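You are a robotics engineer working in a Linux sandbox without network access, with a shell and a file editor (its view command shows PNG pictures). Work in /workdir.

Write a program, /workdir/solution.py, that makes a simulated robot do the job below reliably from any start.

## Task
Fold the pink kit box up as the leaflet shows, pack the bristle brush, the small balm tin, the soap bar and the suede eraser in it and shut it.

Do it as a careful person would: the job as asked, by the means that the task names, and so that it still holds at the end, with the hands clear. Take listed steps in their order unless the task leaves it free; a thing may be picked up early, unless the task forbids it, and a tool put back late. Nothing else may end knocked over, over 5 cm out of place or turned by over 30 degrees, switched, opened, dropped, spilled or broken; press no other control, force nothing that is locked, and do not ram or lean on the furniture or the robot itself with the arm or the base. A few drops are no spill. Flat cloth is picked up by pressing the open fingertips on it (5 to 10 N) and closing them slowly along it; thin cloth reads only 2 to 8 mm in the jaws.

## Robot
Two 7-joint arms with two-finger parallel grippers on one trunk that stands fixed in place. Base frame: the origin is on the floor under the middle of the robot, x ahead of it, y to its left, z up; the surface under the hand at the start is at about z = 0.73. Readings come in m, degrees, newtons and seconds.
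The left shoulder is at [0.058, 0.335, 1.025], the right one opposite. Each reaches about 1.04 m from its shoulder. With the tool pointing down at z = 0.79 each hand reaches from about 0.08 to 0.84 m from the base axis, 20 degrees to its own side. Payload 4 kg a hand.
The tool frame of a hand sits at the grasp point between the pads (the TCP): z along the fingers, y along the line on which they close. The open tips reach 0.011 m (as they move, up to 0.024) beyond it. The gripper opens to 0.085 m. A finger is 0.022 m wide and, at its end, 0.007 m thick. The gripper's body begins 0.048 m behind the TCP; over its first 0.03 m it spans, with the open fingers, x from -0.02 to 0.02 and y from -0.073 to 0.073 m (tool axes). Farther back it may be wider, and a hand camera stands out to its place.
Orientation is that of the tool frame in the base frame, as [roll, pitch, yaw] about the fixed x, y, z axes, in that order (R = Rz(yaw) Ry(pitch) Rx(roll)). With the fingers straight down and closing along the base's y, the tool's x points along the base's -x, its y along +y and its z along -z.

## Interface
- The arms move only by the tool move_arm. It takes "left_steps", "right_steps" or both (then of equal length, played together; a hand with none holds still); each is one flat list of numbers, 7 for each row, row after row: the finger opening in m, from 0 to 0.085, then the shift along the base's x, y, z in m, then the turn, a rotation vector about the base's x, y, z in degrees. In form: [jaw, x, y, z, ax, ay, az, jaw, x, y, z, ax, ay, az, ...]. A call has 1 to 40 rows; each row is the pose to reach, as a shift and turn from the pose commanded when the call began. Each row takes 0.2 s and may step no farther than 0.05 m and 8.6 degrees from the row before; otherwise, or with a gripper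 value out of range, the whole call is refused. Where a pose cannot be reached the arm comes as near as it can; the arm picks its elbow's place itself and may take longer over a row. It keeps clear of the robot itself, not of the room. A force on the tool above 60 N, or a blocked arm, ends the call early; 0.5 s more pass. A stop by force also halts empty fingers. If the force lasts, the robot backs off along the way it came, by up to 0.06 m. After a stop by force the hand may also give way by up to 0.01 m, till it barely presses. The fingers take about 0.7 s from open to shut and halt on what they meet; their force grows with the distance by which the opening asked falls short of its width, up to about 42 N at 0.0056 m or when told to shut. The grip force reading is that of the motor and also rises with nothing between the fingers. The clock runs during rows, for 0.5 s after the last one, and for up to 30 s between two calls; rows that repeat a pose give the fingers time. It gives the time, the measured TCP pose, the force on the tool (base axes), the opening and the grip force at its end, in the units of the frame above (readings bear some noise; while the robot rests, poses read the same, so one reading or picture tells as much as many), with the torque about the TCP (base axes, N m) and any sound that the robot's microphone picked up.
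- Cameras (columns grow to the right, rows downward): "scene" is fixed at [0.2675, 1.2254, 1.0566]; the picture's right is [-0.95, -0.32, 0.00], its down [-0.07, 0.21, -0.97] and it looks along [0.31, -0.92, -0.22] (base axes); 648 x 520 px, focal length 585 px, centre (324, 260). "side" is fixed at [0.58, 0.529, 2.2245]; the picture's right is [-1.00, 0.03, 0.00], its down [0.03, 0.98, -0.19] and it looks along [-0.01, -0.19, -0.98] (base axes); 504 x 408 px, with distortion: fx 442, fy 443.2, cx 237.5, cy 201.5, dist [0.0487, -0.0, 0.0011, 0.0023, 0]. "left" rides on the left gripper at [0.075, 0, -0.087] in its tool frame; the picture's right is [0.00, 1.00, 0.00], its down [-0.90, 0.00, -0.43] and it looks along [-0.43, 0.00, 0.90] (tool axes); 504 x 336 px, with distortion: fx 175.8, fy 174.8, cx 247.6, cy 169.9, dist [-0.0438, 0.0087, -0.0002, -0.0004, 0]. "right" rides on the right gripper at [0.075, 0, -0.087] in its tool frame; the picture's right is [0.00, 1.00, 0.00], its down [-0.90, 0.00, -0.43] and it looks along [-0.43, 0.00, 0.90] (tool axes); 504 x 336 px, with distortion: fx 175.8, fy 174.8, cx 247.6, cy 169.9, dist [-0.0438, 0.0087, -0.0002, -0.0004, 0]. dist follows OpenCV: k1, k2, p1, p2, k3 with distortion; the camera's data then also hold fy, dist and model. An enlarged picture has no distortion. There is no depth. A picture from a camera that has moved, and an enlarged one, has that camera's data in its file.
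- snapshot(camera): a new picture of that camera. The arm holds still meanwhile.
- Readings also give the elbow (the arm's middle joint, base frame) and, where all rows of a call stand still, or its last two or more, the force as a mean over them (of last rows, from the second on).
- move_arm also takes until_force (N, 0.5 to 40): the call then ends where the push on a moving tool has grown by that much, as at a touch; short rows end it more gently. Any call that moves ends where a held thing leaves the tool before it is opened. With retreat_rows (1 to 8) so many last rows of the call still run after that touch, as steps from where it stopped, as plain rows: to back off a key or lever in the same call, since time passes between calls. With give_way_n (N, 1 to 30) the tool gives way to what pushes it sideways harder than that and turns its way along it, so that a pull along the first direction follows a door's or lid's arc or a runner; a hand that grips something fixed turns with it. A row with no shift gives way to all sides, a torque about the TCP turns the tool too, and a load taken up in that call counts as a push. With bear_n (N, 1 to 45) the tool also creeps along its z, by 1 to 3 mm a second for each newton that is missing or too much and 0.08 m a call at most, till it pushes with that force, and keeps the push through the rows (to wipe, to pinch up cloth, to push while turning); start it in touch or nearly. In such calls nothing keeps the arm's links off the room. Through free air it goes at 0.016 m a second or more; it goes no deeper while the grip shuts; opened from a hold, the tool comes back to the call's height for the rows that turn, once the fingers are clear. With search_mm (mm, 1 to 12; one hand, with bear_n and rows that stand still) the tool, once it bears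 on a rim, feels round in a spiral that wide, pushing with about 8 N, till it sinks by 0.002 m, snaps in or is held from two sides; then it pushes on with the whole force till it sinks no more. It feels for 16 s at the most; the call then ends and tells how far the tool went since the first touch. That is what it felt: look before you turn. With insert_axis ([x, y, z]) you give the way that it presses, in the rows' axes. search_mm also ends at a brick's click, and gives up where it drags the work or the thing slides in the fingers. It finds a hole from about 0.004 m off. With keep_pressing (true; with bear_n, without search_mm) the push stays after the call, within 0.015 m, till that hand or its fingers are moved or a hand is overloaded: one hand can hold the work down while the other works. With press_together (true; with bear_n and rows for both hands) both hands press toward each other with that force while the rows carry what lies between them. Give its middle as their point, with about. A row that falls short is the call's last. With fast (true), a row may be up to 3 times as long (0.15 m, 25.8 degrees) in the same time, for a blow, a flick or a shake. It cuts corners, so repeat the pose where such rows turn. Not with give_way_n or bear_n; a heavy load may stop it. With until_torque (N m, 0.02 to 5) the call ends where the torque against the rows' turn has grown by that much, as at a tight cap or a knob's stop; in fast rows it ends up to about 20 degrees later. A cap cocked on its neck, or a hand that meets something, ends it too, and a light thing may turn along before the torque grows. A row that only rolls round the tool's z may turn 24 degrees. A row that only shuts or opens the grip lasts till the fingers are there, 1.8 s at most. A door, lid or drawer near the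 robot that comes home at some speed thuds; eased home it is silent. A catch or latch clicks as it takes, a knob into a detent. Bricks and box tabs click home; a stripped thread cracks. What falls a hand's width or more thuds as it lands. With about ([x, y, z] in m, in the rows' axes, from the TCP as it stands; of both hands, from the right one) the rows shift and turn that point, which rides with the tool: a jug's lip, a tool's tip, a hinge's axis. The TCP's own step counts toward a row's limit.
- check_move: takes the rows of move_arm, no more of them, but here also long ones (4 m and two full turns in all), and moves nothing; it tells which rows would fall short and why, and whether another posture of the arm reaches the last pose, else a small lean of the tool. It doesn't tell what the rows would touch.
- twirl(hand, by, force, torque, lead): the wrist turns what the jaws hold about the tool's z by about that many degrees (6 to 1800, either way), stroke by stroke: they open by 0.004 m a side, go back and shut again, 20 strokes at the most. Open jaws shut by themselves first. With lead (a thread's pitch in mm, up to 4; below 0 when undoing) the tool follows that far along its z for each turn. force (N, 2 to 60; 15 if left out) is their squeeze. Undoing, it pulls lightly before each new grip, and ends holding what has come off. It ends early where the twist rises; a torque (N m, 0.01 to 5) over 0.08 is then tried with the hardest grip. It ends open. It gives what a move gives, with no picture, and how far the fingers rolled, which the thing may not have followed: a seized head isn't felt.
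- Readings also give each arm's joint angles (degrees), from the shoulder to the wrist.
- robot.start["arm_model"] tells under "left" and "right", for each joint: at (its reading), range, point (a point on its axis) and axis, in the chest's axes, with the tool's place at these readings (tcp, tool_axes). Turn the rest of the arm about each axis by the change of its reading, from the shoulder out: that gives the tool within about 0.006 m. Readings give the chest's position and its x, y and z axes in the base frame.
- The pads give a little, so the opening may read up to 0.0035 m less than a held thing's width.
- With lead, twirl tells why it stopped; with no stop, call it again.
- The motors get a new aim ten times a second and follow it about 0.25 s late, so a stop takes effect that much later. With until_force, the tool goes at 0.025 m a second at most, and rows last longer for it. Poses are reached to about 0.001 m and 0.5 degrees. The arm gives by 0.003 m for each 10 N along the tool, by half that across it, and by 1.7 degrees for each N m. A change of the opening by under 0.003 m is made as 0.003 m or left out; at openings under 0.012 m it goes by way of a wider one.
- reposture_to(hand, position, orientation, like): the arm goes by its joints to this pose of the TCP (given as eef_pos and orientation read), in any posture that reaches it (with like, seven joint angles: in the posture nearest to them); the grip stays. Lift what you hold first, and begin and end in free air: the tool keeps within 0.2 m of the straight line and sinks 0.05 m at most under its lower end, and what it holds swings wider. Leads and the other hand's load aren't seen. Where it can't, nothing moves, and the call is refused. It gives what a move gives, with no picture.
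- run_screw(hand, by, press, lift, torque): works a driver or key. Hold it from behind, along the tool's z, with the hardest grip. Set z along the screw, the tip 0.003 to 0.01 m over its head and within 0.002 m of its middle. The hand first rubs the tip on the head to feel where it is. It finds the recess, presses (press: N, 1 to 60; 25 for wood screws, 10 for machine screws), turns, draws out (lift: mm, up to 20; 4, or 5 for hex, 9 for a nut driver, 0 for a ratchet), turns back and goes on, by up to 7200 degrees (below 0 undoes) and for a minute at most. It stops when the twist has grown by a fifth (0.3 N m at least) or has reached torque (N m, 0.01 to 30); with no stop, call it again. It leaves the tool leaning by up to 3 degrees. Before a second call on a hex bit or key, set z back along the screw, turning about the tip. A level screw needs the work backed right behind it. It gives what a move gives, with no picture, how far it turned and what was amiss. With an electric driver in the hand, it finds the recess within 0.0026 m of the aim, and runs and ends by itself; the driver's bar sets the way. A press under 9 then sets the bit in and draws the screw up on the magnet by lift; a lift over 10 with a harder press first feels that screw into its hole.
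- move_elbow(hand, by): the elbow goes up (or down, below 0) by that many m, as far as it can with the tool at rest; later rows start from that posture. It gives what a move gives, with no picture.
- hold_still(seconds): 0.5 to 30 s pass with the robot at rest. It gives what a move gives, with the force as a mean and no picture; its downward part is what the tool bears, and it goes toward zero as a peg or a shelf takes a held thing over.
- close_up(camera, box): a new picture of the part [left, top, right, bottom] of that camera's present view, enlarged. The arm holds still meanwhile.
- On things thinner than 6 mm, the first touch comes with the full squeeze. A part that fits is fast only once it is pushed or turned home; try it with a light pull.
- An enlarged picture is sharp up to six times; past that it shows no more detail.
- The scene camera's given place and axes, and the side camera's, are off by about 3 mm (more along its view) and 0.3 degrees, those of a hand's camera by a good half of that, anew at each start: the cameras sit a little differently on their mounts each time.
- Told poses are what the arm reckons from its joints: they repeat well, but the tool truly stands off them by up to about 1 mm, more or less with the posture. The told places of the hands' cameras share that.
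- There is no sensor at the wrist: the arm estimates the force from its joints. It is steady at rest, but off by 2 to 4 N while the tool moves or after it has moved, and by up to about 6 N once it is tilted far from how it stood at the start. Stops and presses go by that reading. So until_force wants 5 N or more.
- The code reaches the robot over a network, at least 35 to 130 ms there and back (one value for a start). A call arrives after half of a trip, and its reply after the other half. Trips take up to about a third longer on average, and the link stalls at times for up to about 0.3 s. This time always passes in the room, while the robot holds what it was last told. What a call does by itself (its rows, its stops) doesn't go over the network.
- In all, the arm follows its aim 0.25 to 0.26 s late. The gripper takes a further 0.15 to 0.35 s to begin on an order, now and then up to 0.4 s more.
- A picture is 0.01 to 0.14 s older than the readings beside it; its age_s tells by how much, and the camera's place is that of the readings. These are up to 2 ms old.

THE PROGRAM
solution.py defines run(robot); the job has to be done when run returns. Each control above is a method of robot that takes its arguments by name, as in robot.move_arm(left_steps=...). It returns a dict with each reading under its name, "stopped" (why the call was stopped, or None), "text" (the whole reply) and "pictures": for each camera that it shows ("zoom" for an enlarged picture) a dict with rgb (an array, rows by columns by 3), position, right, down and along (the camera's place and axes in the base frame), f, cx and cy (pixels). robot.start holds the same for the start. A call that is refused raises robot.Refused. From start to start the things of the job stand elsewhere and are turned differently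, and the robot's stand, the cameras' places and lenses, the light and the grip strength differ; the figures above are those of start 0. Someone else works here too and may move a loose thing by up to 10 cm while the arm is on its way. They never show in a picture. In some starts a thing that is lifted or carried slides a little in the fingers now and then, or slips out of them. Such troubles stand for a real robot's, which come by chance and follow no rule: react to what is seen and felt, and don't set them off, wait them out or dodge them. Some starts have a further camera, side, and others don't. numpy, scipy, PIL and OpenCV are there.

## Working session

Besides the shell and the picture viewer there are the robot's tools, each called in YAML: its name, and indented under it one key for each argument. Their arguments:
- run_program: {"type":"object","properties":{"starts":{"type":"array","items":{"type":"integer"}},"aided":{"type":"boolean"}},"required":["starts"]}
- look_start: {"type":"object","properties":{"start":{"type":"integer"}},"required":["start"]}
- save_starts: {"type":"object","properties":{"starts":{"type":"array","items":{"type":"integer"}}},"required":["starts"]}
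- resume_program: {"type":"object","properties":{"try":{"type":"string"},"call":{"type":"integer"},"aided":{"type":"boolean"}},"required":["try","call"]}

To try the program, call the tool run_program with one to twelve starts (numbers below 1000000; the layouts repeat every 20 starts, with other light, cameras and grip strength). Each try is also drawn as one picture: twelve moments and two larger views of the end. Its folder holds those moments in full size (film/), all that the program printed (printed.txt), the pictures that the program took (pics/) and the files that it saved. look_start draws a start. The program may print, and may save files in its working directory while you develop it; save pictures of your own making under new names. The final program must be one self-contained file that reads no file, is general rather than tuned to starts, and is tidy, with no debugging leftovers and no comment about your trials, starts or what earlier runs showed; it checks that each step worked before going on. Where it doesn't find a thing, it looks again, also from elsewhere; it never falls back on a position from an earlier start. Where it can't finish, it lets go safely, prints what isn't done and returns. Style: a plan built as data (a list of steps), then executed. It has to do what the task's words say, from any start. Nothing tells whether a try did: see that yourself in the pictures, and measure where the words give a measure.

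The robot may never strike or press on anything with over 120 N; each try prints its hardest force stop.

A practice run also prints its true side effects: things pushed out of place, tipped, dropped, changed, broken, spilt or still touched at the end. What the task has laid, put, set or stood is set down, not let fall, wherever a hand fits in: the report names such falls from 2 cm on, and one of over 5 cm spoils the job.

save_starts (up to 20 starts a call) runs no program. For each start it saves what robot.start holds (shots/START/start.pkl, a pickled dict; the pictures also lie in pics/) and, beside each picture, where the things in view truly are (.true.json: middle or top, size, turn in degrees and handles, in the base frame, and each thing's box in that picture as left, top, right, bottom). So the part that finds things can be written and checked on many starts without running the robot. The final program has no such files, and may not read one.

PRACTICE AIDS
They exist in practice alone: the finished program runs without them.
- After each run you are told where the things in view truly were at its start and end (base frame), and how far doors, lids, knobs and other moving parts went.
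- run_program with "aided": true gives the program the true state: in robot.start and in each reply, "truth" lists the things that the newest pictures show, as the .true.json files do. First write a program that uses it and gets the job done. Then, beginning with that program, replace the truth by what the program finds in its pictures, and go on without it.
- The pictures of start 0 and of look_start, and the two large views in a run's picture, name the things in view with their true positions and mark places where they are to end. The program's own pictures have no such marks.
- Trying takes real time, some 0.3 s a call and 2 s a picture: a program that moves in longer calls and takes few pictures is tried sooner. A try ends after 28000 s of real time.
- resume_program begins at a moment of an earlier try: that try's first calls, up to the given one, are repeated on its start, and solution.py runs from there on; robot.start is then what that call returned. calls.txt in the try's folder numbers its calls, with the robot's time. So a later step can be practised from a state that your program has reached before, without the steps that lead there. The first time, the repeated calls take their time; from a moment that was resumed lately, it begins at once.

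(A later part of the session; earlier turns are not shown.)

save_starts:
  starts: [209,229,249,269,226]

```text
shots/209: start.pkl, pics/000_scene.true.json, pics/000_right.true.json, pics/000_left.true.json, pics/000_side.true.json
shots/229: start.pkl, pics/000_scene.true.json, pics/000_right.true.json, pics/000_left.true.json, pics/000_side.true.json
shots/249: start.pkl, pics/000_scene.true.json, pics/000_right.true.json, pics/000_left.true.json, pics/000_side.true.json
shots/269: start.pkl, pics/000_scene.true.json, pics/000_right.true.json, pics/000_left.true.json, pics/000_side.true.json
shots/226: start.pkl, pics/000_scene.true.json, pics/000_right.true.json, pics/000_left.true.json, pics/000_side.true.json
```

```bash
cd /workdir && cat src/a_rig.py
```

```text
"""Fold the pink kit box, pack the four goods in it and shut it.

The hands' cameras find the box by matching a model of its folded outline, and the goods by their colour and size.
PLAN lists the steps, each with what has to be seen afterwards; a step is done again till that is so.
"""
import re
from collections import namedtuple

import cv2
import numpy as np
from scipy.signal import fftconvolve
from scipy.spatial.distance import cdist
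from scipy.spatial.transform import Rotation as Rot

HANDS = ("left", "right")
SIGN = {"left": 1, "right": -1}
OTHER = {"left": "right", "right": "left"}
DOWN = np.diag([1.0, -1.0, -1.0])
SHOULDER, ARM, WRIST = (0.058, 0.335, 1.025), 0.722, 0.31


class Failed(Exception):
    """A step could not be carried out."""


def vec(*values):
    return np.array(values, float)


def sin(degrees):
    return np.sin(np.radians(degrees))


def cos(degrees):
    return np.cos(np.radians(degrees))


def turn(axis, degrees):
    return Rot.from_rotvec(np.asarray(axis, float) * degrees, degrees=True).as_matrix()


def tool_axes(heading, lean):
    """Tool pointing down, its camera toward `heading`, its body leaning by (toward x, toward y) degrees."""
    return turn((-lean[1], lean[0], 0), 1) @ turn((0, 0, 1), heading) @ DOWN


def tip_reach(jaw):
    """How far the fingertips reach beyond the TCP at this opening."""
    return np.sqrt(0.0575 ** 2 - (jaw / 2 - 0.0055) ** 2) - 0.033


def pose(point, heading, lean=(0, 0), jaw=0.0, spot=(0, 0, 0)):
    """The pose [x, y, z, heading, lean x, lean y, jaw] that brings a spot of the fingertips to a point."""
    tcp = point - tool_axes(heading, lean) @ (np.asarray(spot, float) + (0, 0, tip_reach(jaw)))
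    return np.r_[tcp, heading, lean, jaw]


def within_reach(hand, q):
    """The pose, leaned about the fingertips toward the shoulder as far as the arm needs to get there."""
    shoulder = vec(*SHOULDER) * (1, SIGN[hand], 1)
    tip = q[:3] + tool_axes(q[3], q[4:6])[:, 2] * tip_reach(q[6])
    for _ in range(3):
        way = shoulder - q[:3] + WRIST * tool_axes(q[3], q[4:6])[:, 2]
        lack = np.linalg.norm(way) - ARM
        if lack > 0:
            q = pose(tip, q[3], q[4:6] + np.degrees(lack / WRIST) * way[:2] / np.linalg.norm(way[:2]), q[6])
    return q


class Arms:
    """Moves the hands through absolute poses and keeps track of what was last commanded."""

    def __init__(self, robot):
        self.robot, self.state = robot, robot.start
        self.aim, self.posture, self.clicks = {}, {}, 0
        for hand in HANDS:
            wound = self.joints(hand)[6] * np.sign(self.state["arm_model"][hand]["axis"][6][2])
            self.aim[hand] = self.measured(hand, wound)

    def call(self, name, **arguments):
        reply = getattr(self.robot, name)(**arguments)
        if "left_eef_pos" in reply:
            self.state = reply
        self.clicks += sum(line.count("click") for line in reply["text"].splitlines() if "heard:" in line)
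        return reply

    def measured(self, hand, near=None):
        near = self.aim[hand][3] if near is None else near
        axes = Rot.from_euler("xyz", self.state[hand + "_orientation"], degrees=True).as_matrix()
        up = -axes[:, 2]
        lean = up[:2] / max(np.hypot(*up[:2]), 1e-9) * np.degrees(np.arctan2(np.hypot(*up[:2]), up[2]))
        ahead = turn((lean[1], -lean[0], 0), 1) @ axes[:, 0]
        heading = near + (np.degrees(np.arctan2(ahead[1], ahead[0])) - near + 180) % 360 - 180
        return np.r_[self.state[hand + "_eef_pos"], heading, lean, np.clip(self.width(hand), 0, 0.085)]

    def joints(self, hand):
        return list(self.state[hand + "_joint angles"])

    def take_bearings(self):
        """With the hands in free air: note the posture, and go on from where a hand is if it has given way."""
        for hand in HANDS:
            self.posture[hand] = self.joints(hand)
            if np.linalg.norm((self.measured(hand) - self.aim[hand])[:3]) > 0.002:
                log('   RESYNC', hand, (self.measured(hand) - self.aim[hand])[:3] * 1000)  #dev
                self.aim[hand] = np.r_[self.measured(hand)[:6], self.aim[hand][6]]

    def flipped(self, hand):
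        """Whether the wrist is bent the other way than in the noted posture; it then can't turn as far."""
        return hand in self.posture and self.joints(hand)[5] * self.posture[hand][5] < 0

    def reposture(self, hand, q):
        """Go to a pose by the joints, into the noted posture."""
        q = within_reach(hand, q)
        orientation = Rot.from_matrix(tool_axes(q[3], q[4:6])).as_euler("xyz", degrees=True)
        self.call("reposture_to", hand=hand, position=q[:3].tolist(), orientation=orientation.tolist(),
                  like=self.posture[hand])
        log('   REPOSTURE', hand, self.joints(hand), (self.measured(hand, q[3]) - q)[:6] * (1000, 1000, 1000, 1, 1, 1))  #dev
        self.aim[hand] = np.r_[self.measured(hand, q[3])[:6], self.aim[hand][6]]

    def width(self, hand):
        return self.state[hand + "_gripper_width"]

    def holds(self, hand):
        """Whether something keeps the fingers from closing as far as they were told."""
        return self.width(hand) > self.aim[hand][6] + 0.0015 and self.state[hand + "_grip_force"] > 6

    def force(self, hand):
        return np.array(self.state[hand + "_contact_force"])

    def rows(self, paths, step):
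        """Poses, row by row, that lead through {hand: [pose, ...]} in steps of at most `step` m."""
        rows, last = [], self.aim
        for k in range(max(map(len, paths.values()), default=0)):
            goal = {hand: within_reach(hand, path[min(k, len(path) - 1)]) for hand, path in paths.items()}
            gaps = [goal[hand] - last[hand] for hand in paths]
            count = max(max(np.linalg.norm(d[:3]) / step, (abs(d[3]) + np.hypot(*d[4:6])) / 8.2) for d in gaps)
            shares = np.linspace(0, 1, max(1, int(np.ceil(count - 1e-6))) + 1)[1:]
            rows += [{hand: last[hand] + share * gap for hand, gap in zip(paths, gaps)} for share in shares]
            last = goal
        return rows

    def move(self, paths, step=0.04, carrying=False, **options):
        """Run {hand: [pose, ...]}. Returns why it ended early, or None.

        Card that slips off the fingers also stops the robot; unless a thing is carried, the move then goes on.
        """
        rows, slips = self.rows(paths, step), 0
        while rows:
            part, rows = rows[:40], rows[40:]
            steps = {hand + "_steps": self.steps(hand, [row[hand] for row in part]) for hand in part[0]}
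            reply = self.call("move_arm", **steps, **options)
            stopped = reply["stopped"] or ("out of reach" if "out of reach" in reply["text"] else None)
            before = dict(self.aim)
            self.aim.update(part[-1])
            if not stopped:
                continue
            for hand in HANDS if reply["stopped"] else part[0]:
                self.aim[hand] = np.r_[self.measured(hand)[:6], self.aim[hand][6]]
            slips += 1
            if carrying or slips > 8 or "left the tool" not in stopped:
                return stopped
            row = re.search(r"row (\d+)", stopped)
            left = part[min(int(row.group(1)), len(part)) - 1 if row else -1:] + rows
            rows = self.rows({hand: [row.get(hand, before[hand]) for row in left] for hand in HANDS}, step)
        return None

    def steps(self, hand, poses):
        start = self.aim[hand]
        back = tool_axes(start[3], start[4:6]).T
        numbers = []
        for q in poses:
            spin = Rot.from_matrix(tool_axes(q[3], q[4:6]) @ back).as_rotvec(degrees=True)
            numbers += [float(np.clip(q[6], 0, 0.085)), *(q[:3] - start[:3]).tolist(), *spin.tolist()]
        return numbers
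```

```bash
cd /workdir && sed -n 1,420p src/b_job.py
```

```text
# ---------------------------------------------------------------- the work

SQUEEZE = 0.005
# Where the goods are looked for: the hand's x, y and heading, and the middle and half size of the area, by the box
LOOKOUTS = ((0.06, -0.25, -90), (-0.02, -0.04, -90), (0.06, -0.35, -90), (0.05, -0.29, -30), (-0.03, -0.2, -120),
            (0, -0.1, -20), (0, 0.12, -90), (0, 0.28, -90))
NEARBY = (0.05, -0.1), (0.22, 0.42)


def raised(q, by):
    return q + vec(0, 0, by, 0, 0, 0, 0)


def at_height(q, z):
    return np.r_[q[:2], TABLE + z, q[3:]]


def opened(q, jaw):
    return np.r_[q[:6], jaw]


def toward(degrees):
    return vec(cos(degrees), sin(degrees))


def metres(*points):
    return np.array(points) / 1000


def along(yaw):
    """The heading along a line that suits the wrists."""
    return (yaw + 135) % 180 - 135


def lies(name, seen):
    """Whether a good is seen flat or on its side, not on end."""
    return seen.fault < FLAT or seen.length > 0.85 * GOODS[name].size[0]


class Job:
    """The robot at the box. Points are in the box's axes: x toward the lid, y to the left, z up from the table."""

    def __init__(self, robot):
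        self.arms, self.sight = Arms(robot), Sight()
        self.box, self.table, self.views = None, {}, []
        self.attempt, self.load, self.packed = 0, None, []

    # ---- moving

    def move(self, paths, **options):
        """Run {hand: [pose, ...]}. Tells whether a touch that was asked for ended it."""
        stopped = self.arms.move(paths, carrying=bool(self.load), **options)
        if stopped and ("until_force" not in options or "left the tool" in stopped):
            raise Failed(stopped)
        return bool(stopped)

    def go(self, hand, path, **options):
        return self.move({hand: path}, **options)

    def travel(self, goals, height=0.12):
        """Up, across and down to {hand: pose}."""
        over = lambda q: at_height(q, max(height, q[2] - TABLE))
        self.move({hand: [over(self.arms.aim[hand]), over(goal), goal] for hand, goal in goals.items()
                   if not np.allclose(self.arms.aim[hand], goal, atol=1e-4)})

    def press(self, hand, q, force, sideways=(0, 0), done=lambda: False):
        """Press down at q till the hand bears with about that force and pushes sideways as asked, or till done()."""
        free, goal = self.arms.force(hand), raised(q, -force / 3000)
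        for _ in range(4):
            self.go(hand, [goal], step=0.008)
            miss = -vec(*sideways, -force) - (self.arms.force(hand) - free)
            if force == 47: show(self, 'pressing', hand)  #dev
            if done() or abs(miss[2]) < min(0.12 * force, 4) and np.linalg.norm(miss[:2]) < 4:
                break
            goal = goal - np.r_[np.clip(miss / (1600, 1600, 2300), -0.009, 0.009), 0, 0, 0, 0]
            goal[2] = max(goal[2], q[2] - 0.033)

    def holder(self, x, y, heading, lean):
        """The pose of shut fingers that hold the flat card down."""
        return self.box.pose((x, y, CARD + 0.011 * sin(np.hypot(*lean))), heading, lean)

    def side_holder(self, hand, x, y):
        """The pose in which the other hand holds the card, leaning away from this hand's side."""
        s = SIGN[hand]
        return self.holder(x, -y * s, -90 * s, (0, -25 * s))

    def lid_holder(self, x):
        """The pose in which the right hand holds the card while the left one works at the lid's far edge."""
        return self.holder(x, -0.01, -90, (-10, -25))

    def let_go(self, hand, by=0.01):
        q = np.r_[self.arms.measured(hand)[:3], self.arms.aim[hand][3:]]
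        self.go(hand, [q, raised(q, by)], step=0.015)

    def back_off(self):
        """Set down what is carried, let go of the card and lift both hands."""
        arms, load, self.load = self.arms, self.load, None
        for hand in HANDS:
            q = opened(arms.measured(hand), arms.aim[hand][6])
            if arms.holds(hand):
                if hand == load:
                    arms.move({hand: [at_height(q, 0.02)]}, step=0.005, until_force=6)
                    q = arms.aim[hand]
                q = opened(q, min(0.085, arms.width(hand) + (0.012 if hand == load else 0.05)))
            arms.move({hand: [q, q, q, at_height(q, max(0.2, q[2] - TABLE))]}, step=0.02)

    # ---- looking

    def view(self, hand, table=None):
        fingers = OPEN_FINGERS if self.arms.aim[hand][6] > 0.04 else SHUT_FINGERS
        return View(hand, self.arms.call("snapshot", camera=hand)["pictures"][hand], table, fingers)

    def view_from_sides(self, box):
        goals = {hand: box.pose((0.05, 0.09 * s, 0.212), 90 * s, (0, 15 * s)) for hand, s in SIGN.items()}
        flipped = {hand: at_height(self.arms.aim[hand], 0.28) for hand in HANDS if self.arms.flipped(hand)}
        if flipped:
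            self.travel({hand: raised(goal + vec(0, 0.12 * SIGN[hand], 0, 0, 0, 0, 0), 0.05)
                         for hand, goal in goals.items()} | flipped)
            for hand in flipped:
                self.arms.reposture(hand, raised(goals[hand], 0.05))
        self.travel(goals, 0.235)
        self.arms.take_bearings()
        self.views = [self.view(hand) for hand in HANDS]
        self.table = {view.hand: view.table for view in self.views}
        return self.views

    def find_blank(self):
        """Find the flat blank, then calibrate both cameras on it, with each hand turned two ways."""
        for place in ((0.48, 0.15, 0), (0.48, -0.12, 0), (0.38, 0.25, 0), (0.58, 0, 0)):
            box = self.sight.search(self.view_from_sides(Box(place)), Box(place))
            if self.sight.matches(self.views, box):
                break
        else:
            raise Failed("the flat box is nowhere to be seen")
        if abs(box.place[2]) > 25:
            raise Failed("the box lies turned too far for the arms to fold it")
        self.travel({hand: box.pose((0.03, 0.085 * s, 0.2), 0) for hand, s in SIGN.items()})
        views = [self.view(hand) for hand in HANDS]
        self.box = self.sight.calibrate(views + self.view_from_sides(box), box)

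    def look(self, expected):
        """Bring the box's place and the folds that were worked on up to date, from elsewhere if need be."""
        for aside in ((0, 0, 0), (0, 0, 0), (0, -0.08, 0), (-0.06, 0.06, 0)):
            views = self.view_from_sides(Box(self.box.place + aside))
            box = self.sight.track(views, self.box, expected)
            if not self.sight.matches(views, box):
                box = self.sight.track(views, self.sight.search(views, self.box), expected)
            if self.sight.matches(views, box):
                shift, self.box = np.linalg.norm(box.place[:2] - self.box.place[:2]), box
                if shift < 0.03:
                    return
        raise Failed("the box can't be made out")

    # ---- folding

    def lift_edge(self, hand, rest, hinge, out, length, heading, hold, angle, lean=(0, 0)):
        """Prise a flat panel off the table: push its edge toward the crease and drag it up by friction.

        The panel reaches `length` from `hinge` in the direction `out`, and the other hand holds the card at `hold`.
        One that rests at an angle already is left as it is.
        Returns the fingertip's pose by distance from the crease and height, and how far the arm gave.
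        """
        box, arms, force = self.box, self.arms, 28
        ahead, shift = box.axes[:2, :2] @ toward(out), vec(0, 0)

        def tip(r, z):
            return box.pose((*(hinge + (r + shift[0]) * toward(out)), z + shift[1]), heading,
                            1.5 * toward(out) + lean, spot=(-0.011 * cos(heading - out), 0, 0))

        outside = length + 0.008
        self.travel({hand: tip(outside, 0.02), OTHER[hand]: raised(hold, 0.008)})
        self.press(OTHER[hand], hold, 42, 9 * ahead)
        self.go(hand, [tip(outside, 0.005), tip(outside, -0.002), tip(outside, -0.002)])
        shift[1] = arms.measured(hand)[2] - within_reach(hand, tip(outside, 0))[2]
        if shift[1] > 0.005:
            raise Failed("the finger did not get down to the table")
        if rest > 6:
            return tip, 0.016
        r = length - force / 2100
        self.go(hand, [tip(outside, -0.001), tip(r, -0.001)], step=0.005)
        for _ in range(3):
            push = arms.force(hand)[:2] @ ahead
            if push > force - 2:
                break
            r -= min(0.009, (force - push) / 1400)
            self.go(hand, [tip(r, -0.001)], step=0.005)
        lag = (arms.measured(hand) - arms.aim[hand])[:2] @ ahead
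        show(self, f'edge lag={lag*1000:.1f} shift={(r + lag - length)*1000:.1f},{shift[1]*1000:.1f}', 'both')  #dev
        if abs(r + lag - length) < 0.008:
            shift[0] = r + lag - length
        self.go(hand, [tip((length - lag) * cos(a), (length - 0.008) * sin(a)) for a in np.linspace(0, angle, 7)[1:]])
        self.go(hand, [tip(outside, (length - 0.012) * sin(angle))], step=0.012)
        show(self, 'flip', hand)  #dev
        return tip, lag

    def flip(self, hand, name, hinge, out, length, hold, depth):
        """Raise a flat panel and crease it to `depth` degrees, since card springs back by almost half."""
        tip, lag = self.lift_edge(hand, self.box.angle[name], hinge, out, length, out, hold, 38)
        outside, r = length + 0.008, length - 0.0085
        self.go(hand, [tip(outside, 0.005), tip(outside, 0), tip(outside, 0), tip(length, 0), tip(length - lag / 2, 0)])
        up = [tip((length - lag * share) * cos(a), r * sin(a))
              for a, share in ((12, 0.5), (24, 0.4), (36, 0.25), (50, 0.1), (65, 0))]
        over = [tip(r * cos(a) + CARD / 2 * sin(a), r * sin(a) + CARD / 2 * (1 - cos(a)))
                for a in [*np.arange(80, depth - 4, 14), depth, depth]]
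        self.go(hand, up + over)
        show(self, 'over', hand)  #dev
        self.go(hand, over[-3::-1] + [tip(0.035, 0.04)])

    def raise_side(self, hand):
        s = SIGN[hand]
        self.flip(hand, hand + " side", vec(0, s * HALF_Y), 90 * s, WALL, self.side_holder(hand, 0, 0.03), 141)
        self.let_go(OTHER[hand])

    def fold_ears(self, hand):
        """Sweep each ear round its crease on the leaning side wall, then nudge that wall up again."""
        s, box, hold = SIGN[hand], self.box, self.side_holder(hand, 0, 0.03)

        def tip(end, a, r=0.045):
            wall = HALF_Y + np.interp(a, (0, 60, 120), (0.0073, 0.0052, 0.0073))
            return box.pose((end * (0.0735 + r * cos(a) + 0.011 * sin(a)), s * (wall - r * sin(a) + 0.014 * cos(a)),
                             0.027 + 0.012 * max(0, sin(a))), 90 * s)

        self.travel({OTHER[hand]: raised(hold, 0.008), hand: box.pose((-0.115, s * 0.14, 0.08), 90 * s)})
        self.press(OTHER[hand], hold, 18)
        for end, ear in ((-1, "front ear"), (1, "back ear")):
            if box.angle[f"{hand} {ear}"] > 82:
                continue
            self.travel({hand: tip(end, -35)}, 0.09)
            sweep = [tip(end, a) for a in np.linspace(-15, 183, 12)]
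            self.go(hand, sweep + sweep[-1:])
            show(self, 'ear', hand)  #dev
            self.go(hand, sweep[-2:3:-1] + [tip(end, 45)])
            show(self, 'back', hand)  #dev
            self.go(hand, [tip(end, a) for a in (60, 80, 100, 110, 100, 90, 80, 70, 55)] + [raised(tip(end, 55), 0.05)])
            show(self, 'rest')  #dev
        beside = lambda y: box.pose((0, s * y, 0.028), 90 * s, spot=(-0.011, 0, 0))
        self.travel({hand: beside(0.14)}, 0.09)
        self.go(hand, [beside(0.0935), beside(0.0935), beside(0.125)], step=0.015)
        self.let_go(OTHER[hand])

    def lift_front(self):
        """Prise up the front's far edge and push the whole front up against the ears once, to crease it."""
        hold, rest = self.holder(0.015, -0.01, 0, (12, 18)), self.box.angle["front wall"] + self.box.angle["inner wall"]
        tip, _ = self.lift_edge("right", rest, vec(-0.1285, -0.01), 180, 0.051, 0, hold, 48, (0, -12))
        for points, step in (([(-190, 5), (-190, 0), (-190, 0), (-176, 0), (-172, 10), (-162, 28), (-145, 48)], 0.015),
                             ([(-122, 65), (-101, 76), (-84, 80), (-67, 80)], 0.015),
                             ([(-100, 84), (-160, 100)], 0.025)):
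            self.go("right", [tip(-0.1285 - x, z) for x, z in metres(*points)], step=step)
            show(self, 'front', 'right')  #dev
        self.let_go("left")

    def stand_sides(self):
        """Set the right side upright; the open left hand then keeps both up by pressing on the back ears."""
        box = self.box
        around = lambda y, z, jaw: box.pose((-0.035, y, z), 180, jaw=jaw)
        on_ears = lambda y, z: box.pose((0.075, y, z), 0, jaw=0.085)
        self.travel({"right": around(-0.104, 0.07, 0.05), "left": on_ears(0.014, 0.075)}, 0.13)
        self.go("right", [around(*q) for q in metres((-104, 8, 50), (-98, 7, 28), (-93.5, 6, 14), (-91.5, 5, 6))],
                step=0.02)
        self.go("left", [on_ears(*q) for q in metres((14, 58), (7, 50), (0, 44), (0, 28))], step=0.008)
        show(self, 'ears', 'left')  #dev
        self.go("right", [around(-HALF_Y, z, 0.025) for z in (0.006, 0.07)] + [box.pose((-0.08, -0.13, 0.13), 180)])
        show(self, 'off', 'left')  #dev
        if self.arms.measured("left")[2] < on_ears(0, 0.03)[2]:
            raise Failed("the left fingers slipped off the back ears")

    def astride(self, *spans, times=1, tilt=0):
        """The right hand's poses at the front wall, each given by its near and far fingertip's x and height in mm."""
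        return [self.box.pose((near, -0.035, z + 0.0035), 90, (-tilt, -18), far - near, (0, (near - far) / 2, 0))
                for near, far, z in metres(*spans) for _ in range(times)]

    def bend_front(self):
        """Get the right fingers astride the upright front wall, with the inner wall bent down under the far one."""
        def pushing(angles, shift=(0, 0)):
            x, z = (48.5, 7, 36) @ toward(180 - np.cumsum(angles)).T + (-79.5, 1.5) + shift
            return x - 48, x, z

        rest = vec(*[self.box.angle[name] for name in ("front wall", "wall top", "inner wall")])
        if rest[1] + rest[2] < 50:
            upright = vec(90, rest[1] + 7, rest[2] + 8)
            bends = [*np.linspace(rest, upright, 5), *np.linspace(upright, (90, 15, 96), 6)[1:]]
            path = self.astride(pushing(rest, (-28, -10)), *map(pushing, bends))
        else:  # the inner wall is creased already and would land on the ears: the near finger goes first
            path = (self.astride((-122, -37, 26), (-100, -15, 33), (-77, 8, 40), tilt=25)
                    + self.astride((-77, -35, 44), times=4, tilt=25))
        self.travel({"right": path[0]}, 0.13)
        self.go("right", path[1:], step=0.012)
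        show(self, 'below', 'both')  #dev
        self.go("right", self.astride((-76, -41, 42), times=3), step=0.012)
        show(self, 'upright', 'both')  #dev

    def lock_front(self):
        """Roll the front wall over the ears, squeeze it flat and press its tabs into their slots."""
        box, arms = self.box, self.arms
        on_top = lambda z: box.pose((-0.076, 0.052, z), 0, (0, 18))
        work = lambda *spans, times: self.go("right", self.astride(*spans, times=times), step=0.012)
        self.stand_sides()
        self.bend_front()
        work((-76, -41, 36), (-77, -47, 29), (-77, -55, 23), (-78, -62, 20), (-78, -65, 19), (-78, -65, 19), times=2)
        show(self, f'roll w={arms.width("right")*1000:.1f}', 'both')  #dev
        self.let_go("left", 0.04)
        work((-75, -72, 20), times=4)
        show(self, f'squeeze w={arms.width("right")*1000:.1f}', 'right')  #dev
        if not 0.005 < arms.width("right") < 0.022:
            raise Failed("the front wall did not fold flat round the ears")
        self.go("left", [box.pose((0.03, 0.07, 0.1), 0, (0, 15)), on_top(0.084), on_top(0.064)])
        arms.clicks = 0
        locked = lambda: arms.clicks >= 2
        for _ in range(3):
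            work((-78, -69, 20), times=3)
            self.press("left", on_top(0.056), 47, done=locked)
            for span in ((-78, -69, 13), (-81, -63, 13)):
                if not locked():
                    self.go("right", self.astride(span, times=3), step=0.004)
                    show(self, 'drag', 'both')  #dev
            if locked():
                break
            self.let_go("left", 0.008)
            work((-75, -72, 20), times=4)
        self.go("right", self.astride((-86, -61, 22), (-105, -30, 30), times=3) + self.astride((-105, -30, 90))
                + [box.pose((-0.075, -0.16, 0.12), 90, (0, -18))])
        self.let_go("left")
        if locked():
            self.press_home()

    def press_home(self):
        """Press straight down on the rolled front wall, to seat its tabs."""
        home = self.box.pose((-0.075, 0, 0.053), 0)
        self.travel({"left": raised(home, 0.012), "right": self.box.pose((0, -0.2, 0.2), -90)}, 0.065)
        show(self, 'before home', 'left')  #dev
        self.press("left", home, 36)
        show(self, 'home', 'left')  #dev
        self.let_go("left")

    def draw_near(self):
        """Slide the tray toward the robot, so that both hands reach the lid and keep clear of the leaflet beside it."""
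        goal = min(0.44, self.box.place[0] - 0.08)
        for _ in range(3):
            box, way = self.box, self.box.place[0] - goal
            hook = lambda x, z: box.pose((x, 0, z), 0, jaw=0.085, spot=(-0.011, 0, 0))
            self.travel({"left": hook(-0.05, 0.022), "right": box.pose((-0.07, -0.22, 0.2), -90)})
            self.go("left", [hook(-0.068 - way, 0.022)], step=0.012)
            self.go("left", [hook(-0.055 - way, 0.022), hook(-0.055 - way, 0.08)])
            self.box = Box((*box.point(-way, 0, 0)[:2], box.place[2]), box.angle)
            self.look({})
            if self.box.place[0] < goal + 0.012:
                return
        raise Failed("the tray does not slide")

    def tuck_back_ears(self):
        """Push both back ears well in, so that the lid's wings will pass them."""
        for hand, s in SIGN.items():
            hold = self.side_holder(hand, 0.2, 0.035)
            sweep = [self.box.pose((0.0735 + 0.044 * cos(a) + 0.011 * sin(a),
                                    s * (HALF_Y - 0.044 * sin(a) + 0.0125 * cos(a)), 0.028), 90 * s)
                     for a in np.linspace(50, 178, 9)]
            self.travel({hand: sweep[0], OTHER[hand]: raised(hold, 0.008)}, 0.1)
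            self.press(OTHER[hand], hold, 30)
            self.go(hand, sweep + sweep[-1:])
            self.go(hand, sweep[-2:1:-1] + [raised(sweep[1], 0.05)])
            self.let_go(OTHER[hand])

    def behind_lid(self, wall, lid=0, reach=0.124):
        """The pose of the shut left hand that holds the back wall and the lid at these angles."""
        if lid == 0:
            x = HALF_X + np.interp(wall, (20, 50), (0.191, 0.194)) * cos(wall) + CARD / 2 * sin(wall)
            z = 0.194 * sin(wall) - 0.02
        else:
            x, z = HALF_X - reach * sin(lid) + CARD / 2 * cos(lid), 0.05 + reach * cos(lid) + CARD / 2 * sin(lid)
        return self.box.pose((x, 0, z), 0, spot=(-0.011, 0, 0))

    def lift_lid_edge(self):
        """Prise the lid's far edge off the table, so that a finger gets behind it."""
        self.lift_edge("left", 0, vec(0.27, 0), 0, FLAP, 0, self.lid_holder(0.16), 52)
        self.let_go("right")

    def raise_back(self):
        """Lift the lid by its far edge, pinch that edge and swing the taut card up, to crease the back wall."""
        box, hold = self.box, self.lid_holder(-0.01)
        far = lambda x, z, jaw: box.pose((x, 0, z), 90, jaw=jaw, spot=(0, jaw / 2, 0))
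        edge = lambda angles: (WALL, LID, FLAP) @ toward(np.cumsum(angles)).T + (HALF_X, CARD / 2)
        rest = [box.angle[name] for name in ("back wall", "lid", "flap")]
        x, z = edge(rest)
        bite = min(z - 0.004, 0.018)
        held = lambda angles, jaw: far(*(edge(angles) - (CARD / 2, bite)), jaw)
        self.travel({"right": raised(hold, 0.008), "left": far(x + 0.011, z + 0.01, 0.05)}, z + 0.06)
        show(self, 'astride', 'left')  #dev
        self.press("right", hold, 30)
        bends = np.linspace(rest, (10, 30, 50), 7)
        self.go("left", [far(x + 0.011, z - bite, 0.05)] + [held(angles, 0.05) for angles in bends], step=0.015)
        show(self, 'lift', 'left')  #dev
        self.go("left", [held(bends[-1], jaw) for jaw in (0.04, 0.03, 0.02, 0.01, 0, 0, 0)])
        show(self, f'pinch w={self.arms.width("left")}', 'both')  #dev
        if not self.arms.holds("left"):
            raise Failed("the lid's edge is not in the fingers")
        arc = [raised(held((wall, lid, 90 - wall - lid), 0), 0.002)
               for wall, lid in ((25, 20), (40, 10), (55, 0), (70, 0), (82, 0), (90, 6), (90, 16))]
        self.go("left", arc, step=0.02)
        self.arms.call("snapshot", camera="scene"); show(self, 'arc', 'both')  #dev
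        self.go("left", arc[::-1], step=0.025)
        self.go("left", [held((30, 10, 20), 0.05)] * 3 + [far(0.275, 0.2, 0.05)])
        self.let_go("right")

    def tip_back(self, hand, hold):
        """Press the lid onto the table, along the arc of the spot where it is to be held: it backs the next fold."""
        box = self.box
        r = box.local(*hold[:2])[0] - HALF_X
        arc = [hold + np.r_[box.axes @ (r * cos(a) - r, 0, r * sin(a) + 0.008), 0, 0, 0, 0]
               for a in np.linspace(box.angle["back wall"] + 8, 0, 6)]
        self.travel({hand: arc[0]}, 0.17)
        self.go(hand, arc[1:], step=0.015)
        show(self, 'laid', hand)  #dev
        return arc[::-1]

    def fold_wing(self, hand):
        """Crease a wing against the lid, which the other hand holds flat on the table."""
        hold = self.side_holder(hand, 0.2, 0.035)
        way_up = self.tip_back(OTHER[hand], hold)
```

```bash
cd /workdir && sed -n 420,800p src/b_job.py
```

```text
        way_up = self.tip_back(OTHER[hand], hold)
        self.flip(hand, hand + " wing", vec(0.2, SIGN[hand] * 0.087), 90 * SIGN[hand], 0.041, hold, 98)
        self.go(hand, [at_height(self.arms.aim[hand], 0.2)])
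        self.go(OTHER[hand], way_up, step=0.02)

    def fold_flap(self):
        """Crease the flap right over, so that it springs back to square."""
        hold = self.lid_holder(0.17)
        way_up = self.tip_back("right", hold)
        self.flip("left", "flap", vec(0.27, 0), 0, FLAP, hold, 186)
        self.go("left", [at_height(self.arms.aim["left"], 0.2)])
        self.go("right", way_up, step=0.02)

    # ---- packing

    def look_inside(self, names):
        """Note which of these goods lie in their places, clear of where the lid's wings come down."""
        box, (hand, away) = self.box, self.packer(self.box.place[1])
        self.travel({hand: box.pose((-0.075, 0, 0.13), 0), **away}, 0.16)
        views = [self.view(hand, self.table[hand]), *self.views]

        def in_place(name):
            found = [self.sight.find(view, name, box.point(0, 0, CARD), 0.1) for view in views]
            log(name, [(f'{f.fault:.2f}', round(f.length * 1000), ((box.local(*f.place) - GOODS[name].spot) * 1000).round()) if f is not UNSEEN else None for f in found], name in TRUTH and ((box.local(*TRUTH[name]['centre'][:2]) - GOODS[name].spot) * 1000).round())  #dev
            if found[0].fault < 2 * FLAT and abs(box.local(*found[0].place)[1]) + found[0].length / 2 > 0.083:
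                return False
            return any(lies(name, seen) and np.all(abs(box.local(*seen.place) - GOODS[name].spot) < 0.012)
                       for seen in found)

        self.packed = [name for name in names if in_place(name)]

    def packer(self, y):
        """The hand that packs a good which lies at this y, and a travel goal that keeps the other hand away."""
        hand = "left" if max(self.box.place[1], y) > 0.23 else "right"
        if hand == "left":
            return hand, {"right": self.box.pose((0.05, -0.6, 0.25), -90)}
        return hand, {"left": self.box.pose((0.05, 0.25, 0.25), 90)}

    def floor(self, place):
        """The highest point that a good at this place may stand on."""
        return vec(*place, TABLE + (CARD if self.box.contains(place) else BOARD))

    def sightings(self, name):
        """Look for a good beside the box and in it, from one place after another. Doubtful sightings come last."""
        doubtful = []
        for x, y, heading in LOOKOUTS:
            q = self.box.pose((x, y, 0.15), heading)
            hand, away = self.packer(q[1])
            self.travel({hand: q, **away}, 0.16)
            seen = self.sight.find(self.view(hand, self.table[hand]), name, vec(*q[:2], TABLE + BOARD), 0.22)
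            record(self, 'seek', name, seen)  #dev
            if seen.fault < FLAT:
                yield seen
            elif seen is not UNSEEN and np.all(abs(self.box.local(*seen.place) - NEARBY[0]) < NEARBY[1]):
                doubtful.append(seen)
        yield from sorted(doubtful, key=lambda seen: seen.fault)

    def follow(self, name, seen):
        """Hover over a good till it is seen to stay under the hand.

        Returns the hand, the sighting and the rims of the other goods, or None if the good is not there.
        """
        hand, away = self.packer(seen.place[1])
        for _ in range(4):
            heading, floor, seen = 0 if is_round(name) else along(seen.yaw), self.floor(seen.place), UNSEEN
            for back in np.roll((0, 0.075), self.attempt):  # a highlight may hide a colour from one place
                spot = floor + (*(-back * toward(heading)), 0.1)
                self.travel({hand: pose(spot, heading, jaw=0.085), **away}, 0.1)
                view = self.view(hand, self.table[hand])
                seen = surest([seen, self.sight.find(view, name, floor, 0.14)])
                record(self, 'hover', name, seen)  #dev
                if seen.fault < FLAT:
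                    break
            if seen is UNSEEN or np.linalg.norm(seen.place - floor[:2]) > (0.14 if seen.fault < FLAT else 0.06):
                return None
            if np.linalg.norm(seen.place - floor[:2]) < 0.008:
                apart = [name] if self.box.contains(seen.place) else [name, *self.packed]
                return hand, seen, self.sight.rims(view, [other for other in GOODS if other not in apart], floor)
        return None

    def approach(self, name, seen, others):
        """The heading with which the fingers best pass the walls and the other goods, and the opening to spare."""
        width = GOODS[name].size[1]

        def spare(heading):
            jaw = width + 0.024
            for points, half_width, thickness in ((others, 0.013, 0.014), (self.box.walls(), 0.021, 0.02)):
                ahead, aside = abs((points - seen.place) @ turn((0, 0, 1), heading)[:2, :2]).T
                jaw = np.min(2 * (aside[ahead < half_width] - thickness), initial=jaw)
            return jaw - width

        if is_round(name):
            headings = [self.box.place[2] - a for a in (0, 30, -30, 60, 90, 120)]
        else:
            headings = [along(seen.yaw + a) for a in ((0, 90) if seen.length < 1.5 * width else (0,))]
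        heading = max(headings, key=spare)
        log('   approach', name, [(round(h), round(spare(h) * 1000)) for h in headings])  #dev
        return heading, spare(heading)

    def drag_clear(self, hand, name, seen, heading, others):
        """Drag a good by its top, away from what lies too close beside it for a finger."""
        arms, obstacles = self.arms, np.r_[others, self.box.walls()]
        top = lambda z: pose(self.floor(seen.place) + (0, 0, GOODS[name].size[2] + z), heading)
        way = max(0.022 * toward(np.arange(0, 360, 30)).T, key=lambda way: cdist([seen.place + way], obstacles).min())
        self.go(hand, [top(z) for z in (0.08, 0.08, 0.08, 0.03)])
        if self.go(hand, [top(-0.015)], step=0.005, until_force=6):
            self.press(hand, arms.aim[hand], 6)
            show(self, f'drag {way*1000}', hand)  #dev
            self.go(hand, [arms.aim[hand] + np.r_[way, np.zeros(5)]], step=0.004)
            show(self, 'dragged', hand)  #dev
        self.let_go(hand)

    def grip(self, hand, name, seen, heading, spare):
        """Feel down to what the good stands on and close the fingers on it, whichever way up it lies."""
        arms, floor = self.arms, self.floor(seen.place)
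        jaw = GOODS[name].size[1] + np.clip(spare, 0.008, (0.024, 0.012, 0.008)[self.attempt % 3])
        self.go(hand, [pose(floor + (0, 0, z), heading, jaw=jaw) for z in (0.1, 0.065 if seen.fault < FLAT else 0.1)])
        self.go(hand, [pose(vec(*seen.place, TABLE - 0.003), heading, jaw=jaw)], step=0.005, until_force=6)
        height = arms.measured(hand)[2] - TABLE - tip_reach(jaw)
        show(self, f'touch {height*1000:.1f}', hand)  #dev
        if height > (BOARD + 0.005 if lies(name, seen) else 0.035):
            raise Failed(f"a finger met something at the {name}")
        for width in GOODS[name].size[1:]:
            q = pose(vec(*seen.place, TABLE + height + 0.003), heading, jaw=width)
            self.go(hand, [q] + [opened(q, width - SQUEEZE)] * 3)
            show(self, f'grip {name} w={arms.width(hand)*1000:.1f} g={arms.state[hand+"_grip_force"]}', hand)  #dev
            if arms.holds(hand):
                break
        if not arms.holds(hand):
            raise Failed(f"the {name} is not in the fingers")
        self.load = hand
        if not -0.005 < arms.width(hand) - width < 0.002:
            raise Failed(f"the fingers hold something other than just the {name}")

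    def carry(self, hand, spot, heading, others, height):
        """Take what the hand holds to a spot and set it down. Where the way is free, it stays low up to the wall."""
        box, q = self.box, self.arms.aim[hand]
        width, start = q[6] + SQUEEZE, box.local(*q[:2])
        over = lambda x, y, z: opened(box.pose((x, y, z), heading, jaw=width), q[6])
        path, lane = [at_height(q, height + tip_reach(width))], -0.16 - 0.02 * abs(cos(heading))
        if start[1] < lane:
            corners = [start, (start[0], lane), (spot[0], lane)]
            track = [box.point(x, y, 0)[:2] for x, y in np.linspace(corners[:2], corners[1:], 20).reshape(-1, 2)]
            low = 0.019 if cdist(track, others).min(initial=1) > 0.046 else 0.046
            log('   carry', low, round(cdist(track, others).min(initial=1) * 1000))  #dev
            path = [at_height(q, low + tip_reach(width)), over(*corners[1], low), over(*corners[2], low),
                    over(*corners[2], height)]
        self.go(hand, path + [over(*spot, height)], step=0.045)
        self.go(hand, [over(*spot, 0.002)], step=0.005, until_force=6)
        show(self, 'down', hand)  #dev
        self.load, q = None, opened(self.arms.aim[hand], width + 0.009)
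        self.go(hand, [q, q, q, at_height(q, 0.12)])

    def pack_one(self, name, dragged=False):
        found = next(filter(None, (self.follow(name, seen) for seen in self.sightings(name))), None)
        if not found:
            raise Failed(f"the {name} is nowhere to be seen")
        hand, seen, others = found
        heading, spare = self.approach(name, seen, others)
        if spare < 0.012 and lies(name, seen) and not dragged:
            self.drag_clear(hand, name, seen, heading, others)
            self.look({})
            return self.pack_one(name, dragged=True)
        self.grip(hand, name, seen, heading, spare)
        if lies(name, seen):
            return self.carry(hand, GOODS[name].spot, GOODS[name].heading, others, 0.07)
        self.carry(hand, (0.02, -0.16), 0, others, 0.085)
        self.travel({hand: self.box.pose((0.07, -0.16, 0.042), 0)}, 0.1)
        self.go(hand, [self.box.pose((0.01, -0.16, 0.042), 0)], step=0.012)
        raise Failed("it stood on end, too tall for the box, and has been laid down")

    def pack(self, *names):
        """Pack those of these goods that are not in place. One that slips is taken up again, wherever it fell."""
        for name in [name for name in names if name not in self.packed]:
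            try:
                self.pack_one(name)
            except Failed as reason:
                print(f"pack the {name}: {reason}")
                self.back_off()
                self.look({})
                self.pack_one(name)

    # ---- shutting

    def straddle(self, hand, lid, depth, lift=0.0):
        """One fingertip lies on the lid, the other beside its wing, `depth` inside the wing's upright place."""
        s, jaw, slope = SIGN[hand], 0.066, 90 - lid
        ahead = np.interp(lid, (41, 62), (0.08, 0.094))
        x, z = HALF_X - ahead, 0.05 + (ahead * sin(slope) + CARD / 2) / cos(slope)
        return self.box.pose((x + 0.011, s * (0.0885 - depth), z - jaw * sin(35) + lift), 0, (0, 35 * s), jaw,
                             (0, -s * jaw / 2, 0))

    def shoehorn(self, x, z):
        lean = (-23, -np.clip(100 * (self.box.place[1] - 0.13), 0, 14))
        return self.box.pose((x, -0.04, z), 180, lean, spot=(-0.011, 0, 0))

    def hold_front(self):
        """Lay the right fingers on the front wall: they hold the tray and lead the lid's flap in like a shoehorn."""
        self.travel({"right": self.shoehorn(-0.095, 0.067)})
        self.go("right", [self.shoehorn(-0.059, 0.067)], step=0.02)
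        self.press("right", self.shoehorn(-0.059, 0.061), 15)
        show(self, 'guide', 'right')  #dev

    def lower_lid(self):
        """Swing the lid over; both hands then squeeze its wings in and lower them between the sides."""
        box = self.box
        self.hold_front()
        self.travel({"left": self.behind_lid(min(28, box.angle["back wall"])) + vec(0.008, 0, 0, 0, 0, 0, 0)}, 0.22)
        self.go("left", [self.behind_lid(a) for a in (32, 40, 50, 60, 70, 80, 90)]
                + [self.behind_lid(90, a) for a in (10, 20, 30, 38, 44, 41)], step=0.025)
        show(self, 'up', 'both')  #dev
        self.let_go("right")
        self.go("right", [box.pose((-0.1, -0.16, 0.1), 90, (-10, -25)), self.straddle("right", 41, -0.075, 0.01),
                          self.straddle("right", 41, -0.035, 0.006), self.straddle("right", 41, -0.035)])
        self.go("left", [raised(self.arms.aim["left"], 0.02), self.straddle("left", 41, -0.035, 0.04),
                         self.straddle("left", 41, -0.035)])
        for stage in ((41, 0), (41, 0.006), (48, 0.006), (54, 0.006), (54, -0.015), (54, -0.015, 0.04)):
            self.move({hand: [self.straddle(hand, *stage)] for hand in HANDS}, step=0.01)
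            show(self, f'straddle {stage}', 'both')  #dev

    def shut_lid(self):
        """Push the lid down, its flap sliding along the right fingers into the box, and press it home."""
        on_lid = lambda a: self.behind_lid(90, a, 0.095)
        self.hold_front()
        self.travel({"left": on_lid(55)}, 0.16)
        for a in (64, 69, 74, 79):
            if self.go("left", [on_lid(a)], step=0.015, until_force=15):
                break
            show(self, f'lid {a}', 'both')  #dev
        self.go("right", [self.shoehorn(-0.085, 0.07), self.box.pose((-0.11, -0.1, 0.1), 180, (-5, -15))])
        for a in (84, 88, 92, 95):
            if self.go("left", [on_lid(a)], step=0.015, until_force=15):
                break
        show(self, f'lid {a}', 'left')  #dev
        self.let_go("left", 0.1)


# ---------------------------------------------------------------- the plan

# Afterwards the card has to rest at `folds`, {panel: (least, usual, most angle)}, and `goods` have to lie in the box.
Step = namedtuple("Step", "what action arguments folds goods", defaults=((), {}, ()))
LEANING, SQUARE, EAR, WING, TUCKED = (48, 70, 100), (80, 89, 100), (80, 90, 112), (33, 46, 75), (42, 87, 120)
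OPEN = {"back wall": (14, 29, 60), "lid": (-15, 8, 30)}
SHUT = {"back wall": (84, 90, 100), "lid": (86, 92, 105), "flap": (65, 91, 125)}

PLAN = [
    *[Step(f"raise the {hand} side", Job.raise_side, (hand,), {f"{hand} side": LEANING}) for hand in HANDS[::-1]],
    *[Step(f"fold the {hand} ears in", Job.fold_ears, (hand,),
           {f"{hand} front ear": EAR, f"{hand} back ear": EAR, f"{hand} side": LEANING}) for hand in HANDS[::-1]],
    Step("lift the front wall", Job.lift_front, (), {"front wall": (20, 35, 95), "inner wall": (-5, 22, 70)}),
    Step("roll the front wall over the ears and lock it", Job.lock_front, (),
         {"front wall": SQUARE, "wall top": (65, 90, 115), "inner wall": (65, 90, 115),
          "left side": SQUARE, "right side": SQUARE}),
    Step("draw the tray near", Job.draw_near),
    Step("tuck the back ears in", Job.tuck_back_ears, (), {"left back ear": EAR, "right back ear": EAR}),
    Step("lift the lid's far edge", Job.lift_lid_edge, (), {"flap": (17, 27, 70)}),
    Step("raise the back wall", Job.raise_back, (), {**OPEN, "back wall": (22, 31, 60), "flap": (-10, 12, 60)}),
    *[Step(f"fold the lid's {hand} wing", Job.fold_wing, (hand,), {f"{hand} wing": WING, **OPEN})
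      for hand in HANDS[::-1]],
    Step("fold the lid's flap", Job.fold_flap, (), {"flap": (78, 91, 115), **OPEN}),
    *[Step(f"pack the {name}", Job.pack, [*GOODS][:n], {}, [*GOODS][:n]) for n, name in enumerate(GOODS, 1)],
    Step("lower the lid with its wings inside", Job.lower_lid, (),
         {"back wall": (72, 85, 100), "lid": (50, 64, 100), "left wing": TUCKED, "right wing": TUCKED}),
    Step("shut the lid with its flap tucked in", Job.shut_lid, (), SHUT),
    Step("press the front wall home", Job.press_home, (), {"front wall": SQUARE, **SHUT}),
]
ATTEMPTS = 4


def carry_out(job, step):
    """Do a step and look at the outcome; do it again till the outcome is right."""
    for job.attempt in range(ATTEMPTS):
        try:
            step.action(job, *step.arguments)
        except Failed as reason:
            print(f"{step.what}: {reason}")
            job.back_off()
        job.look({name: usual for name, (_, usual, _) in step.folds.items()})
        record(job, step.action.__name__, *step.arguments[-1:])  #dev
        if step.goods:
            job.look_inside(step.goods)
        amiss = [f"the {name} stands at {job.box.angle[name]:.0f} degrees"
                 for name, (least, _, most) in step.folds.items() if not least <= job.box.angle[name] <= most]
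        amiss += [f"the {name} is not in its place" for name in step.goods if name not in job.packed]
        if not amiss:
            return
        print(f"{step.what}: {', '.join(amiss)}")
    raise Failed(", ".join(amiss))


def run(robot):
    job, left = Job(robot), list(PLAN)
    try:
        left = begin(job, left)  #dev
        if job.box is None:  #dev
          job.find_blank()
        record(job, 'flat'); keep(job, left)  #dev
        while left:
            carry_out(job, left[0])
            left.pop(0)
            if keep(job, left): return  #dev
        print("The box is folded, packed and shut.")
    except (Failed, robot.Refused) as reason:
        job.back_off()
        print(f"Stopped: {reason}. Not done: {'; '.join(step.what for step in left)}.")
```

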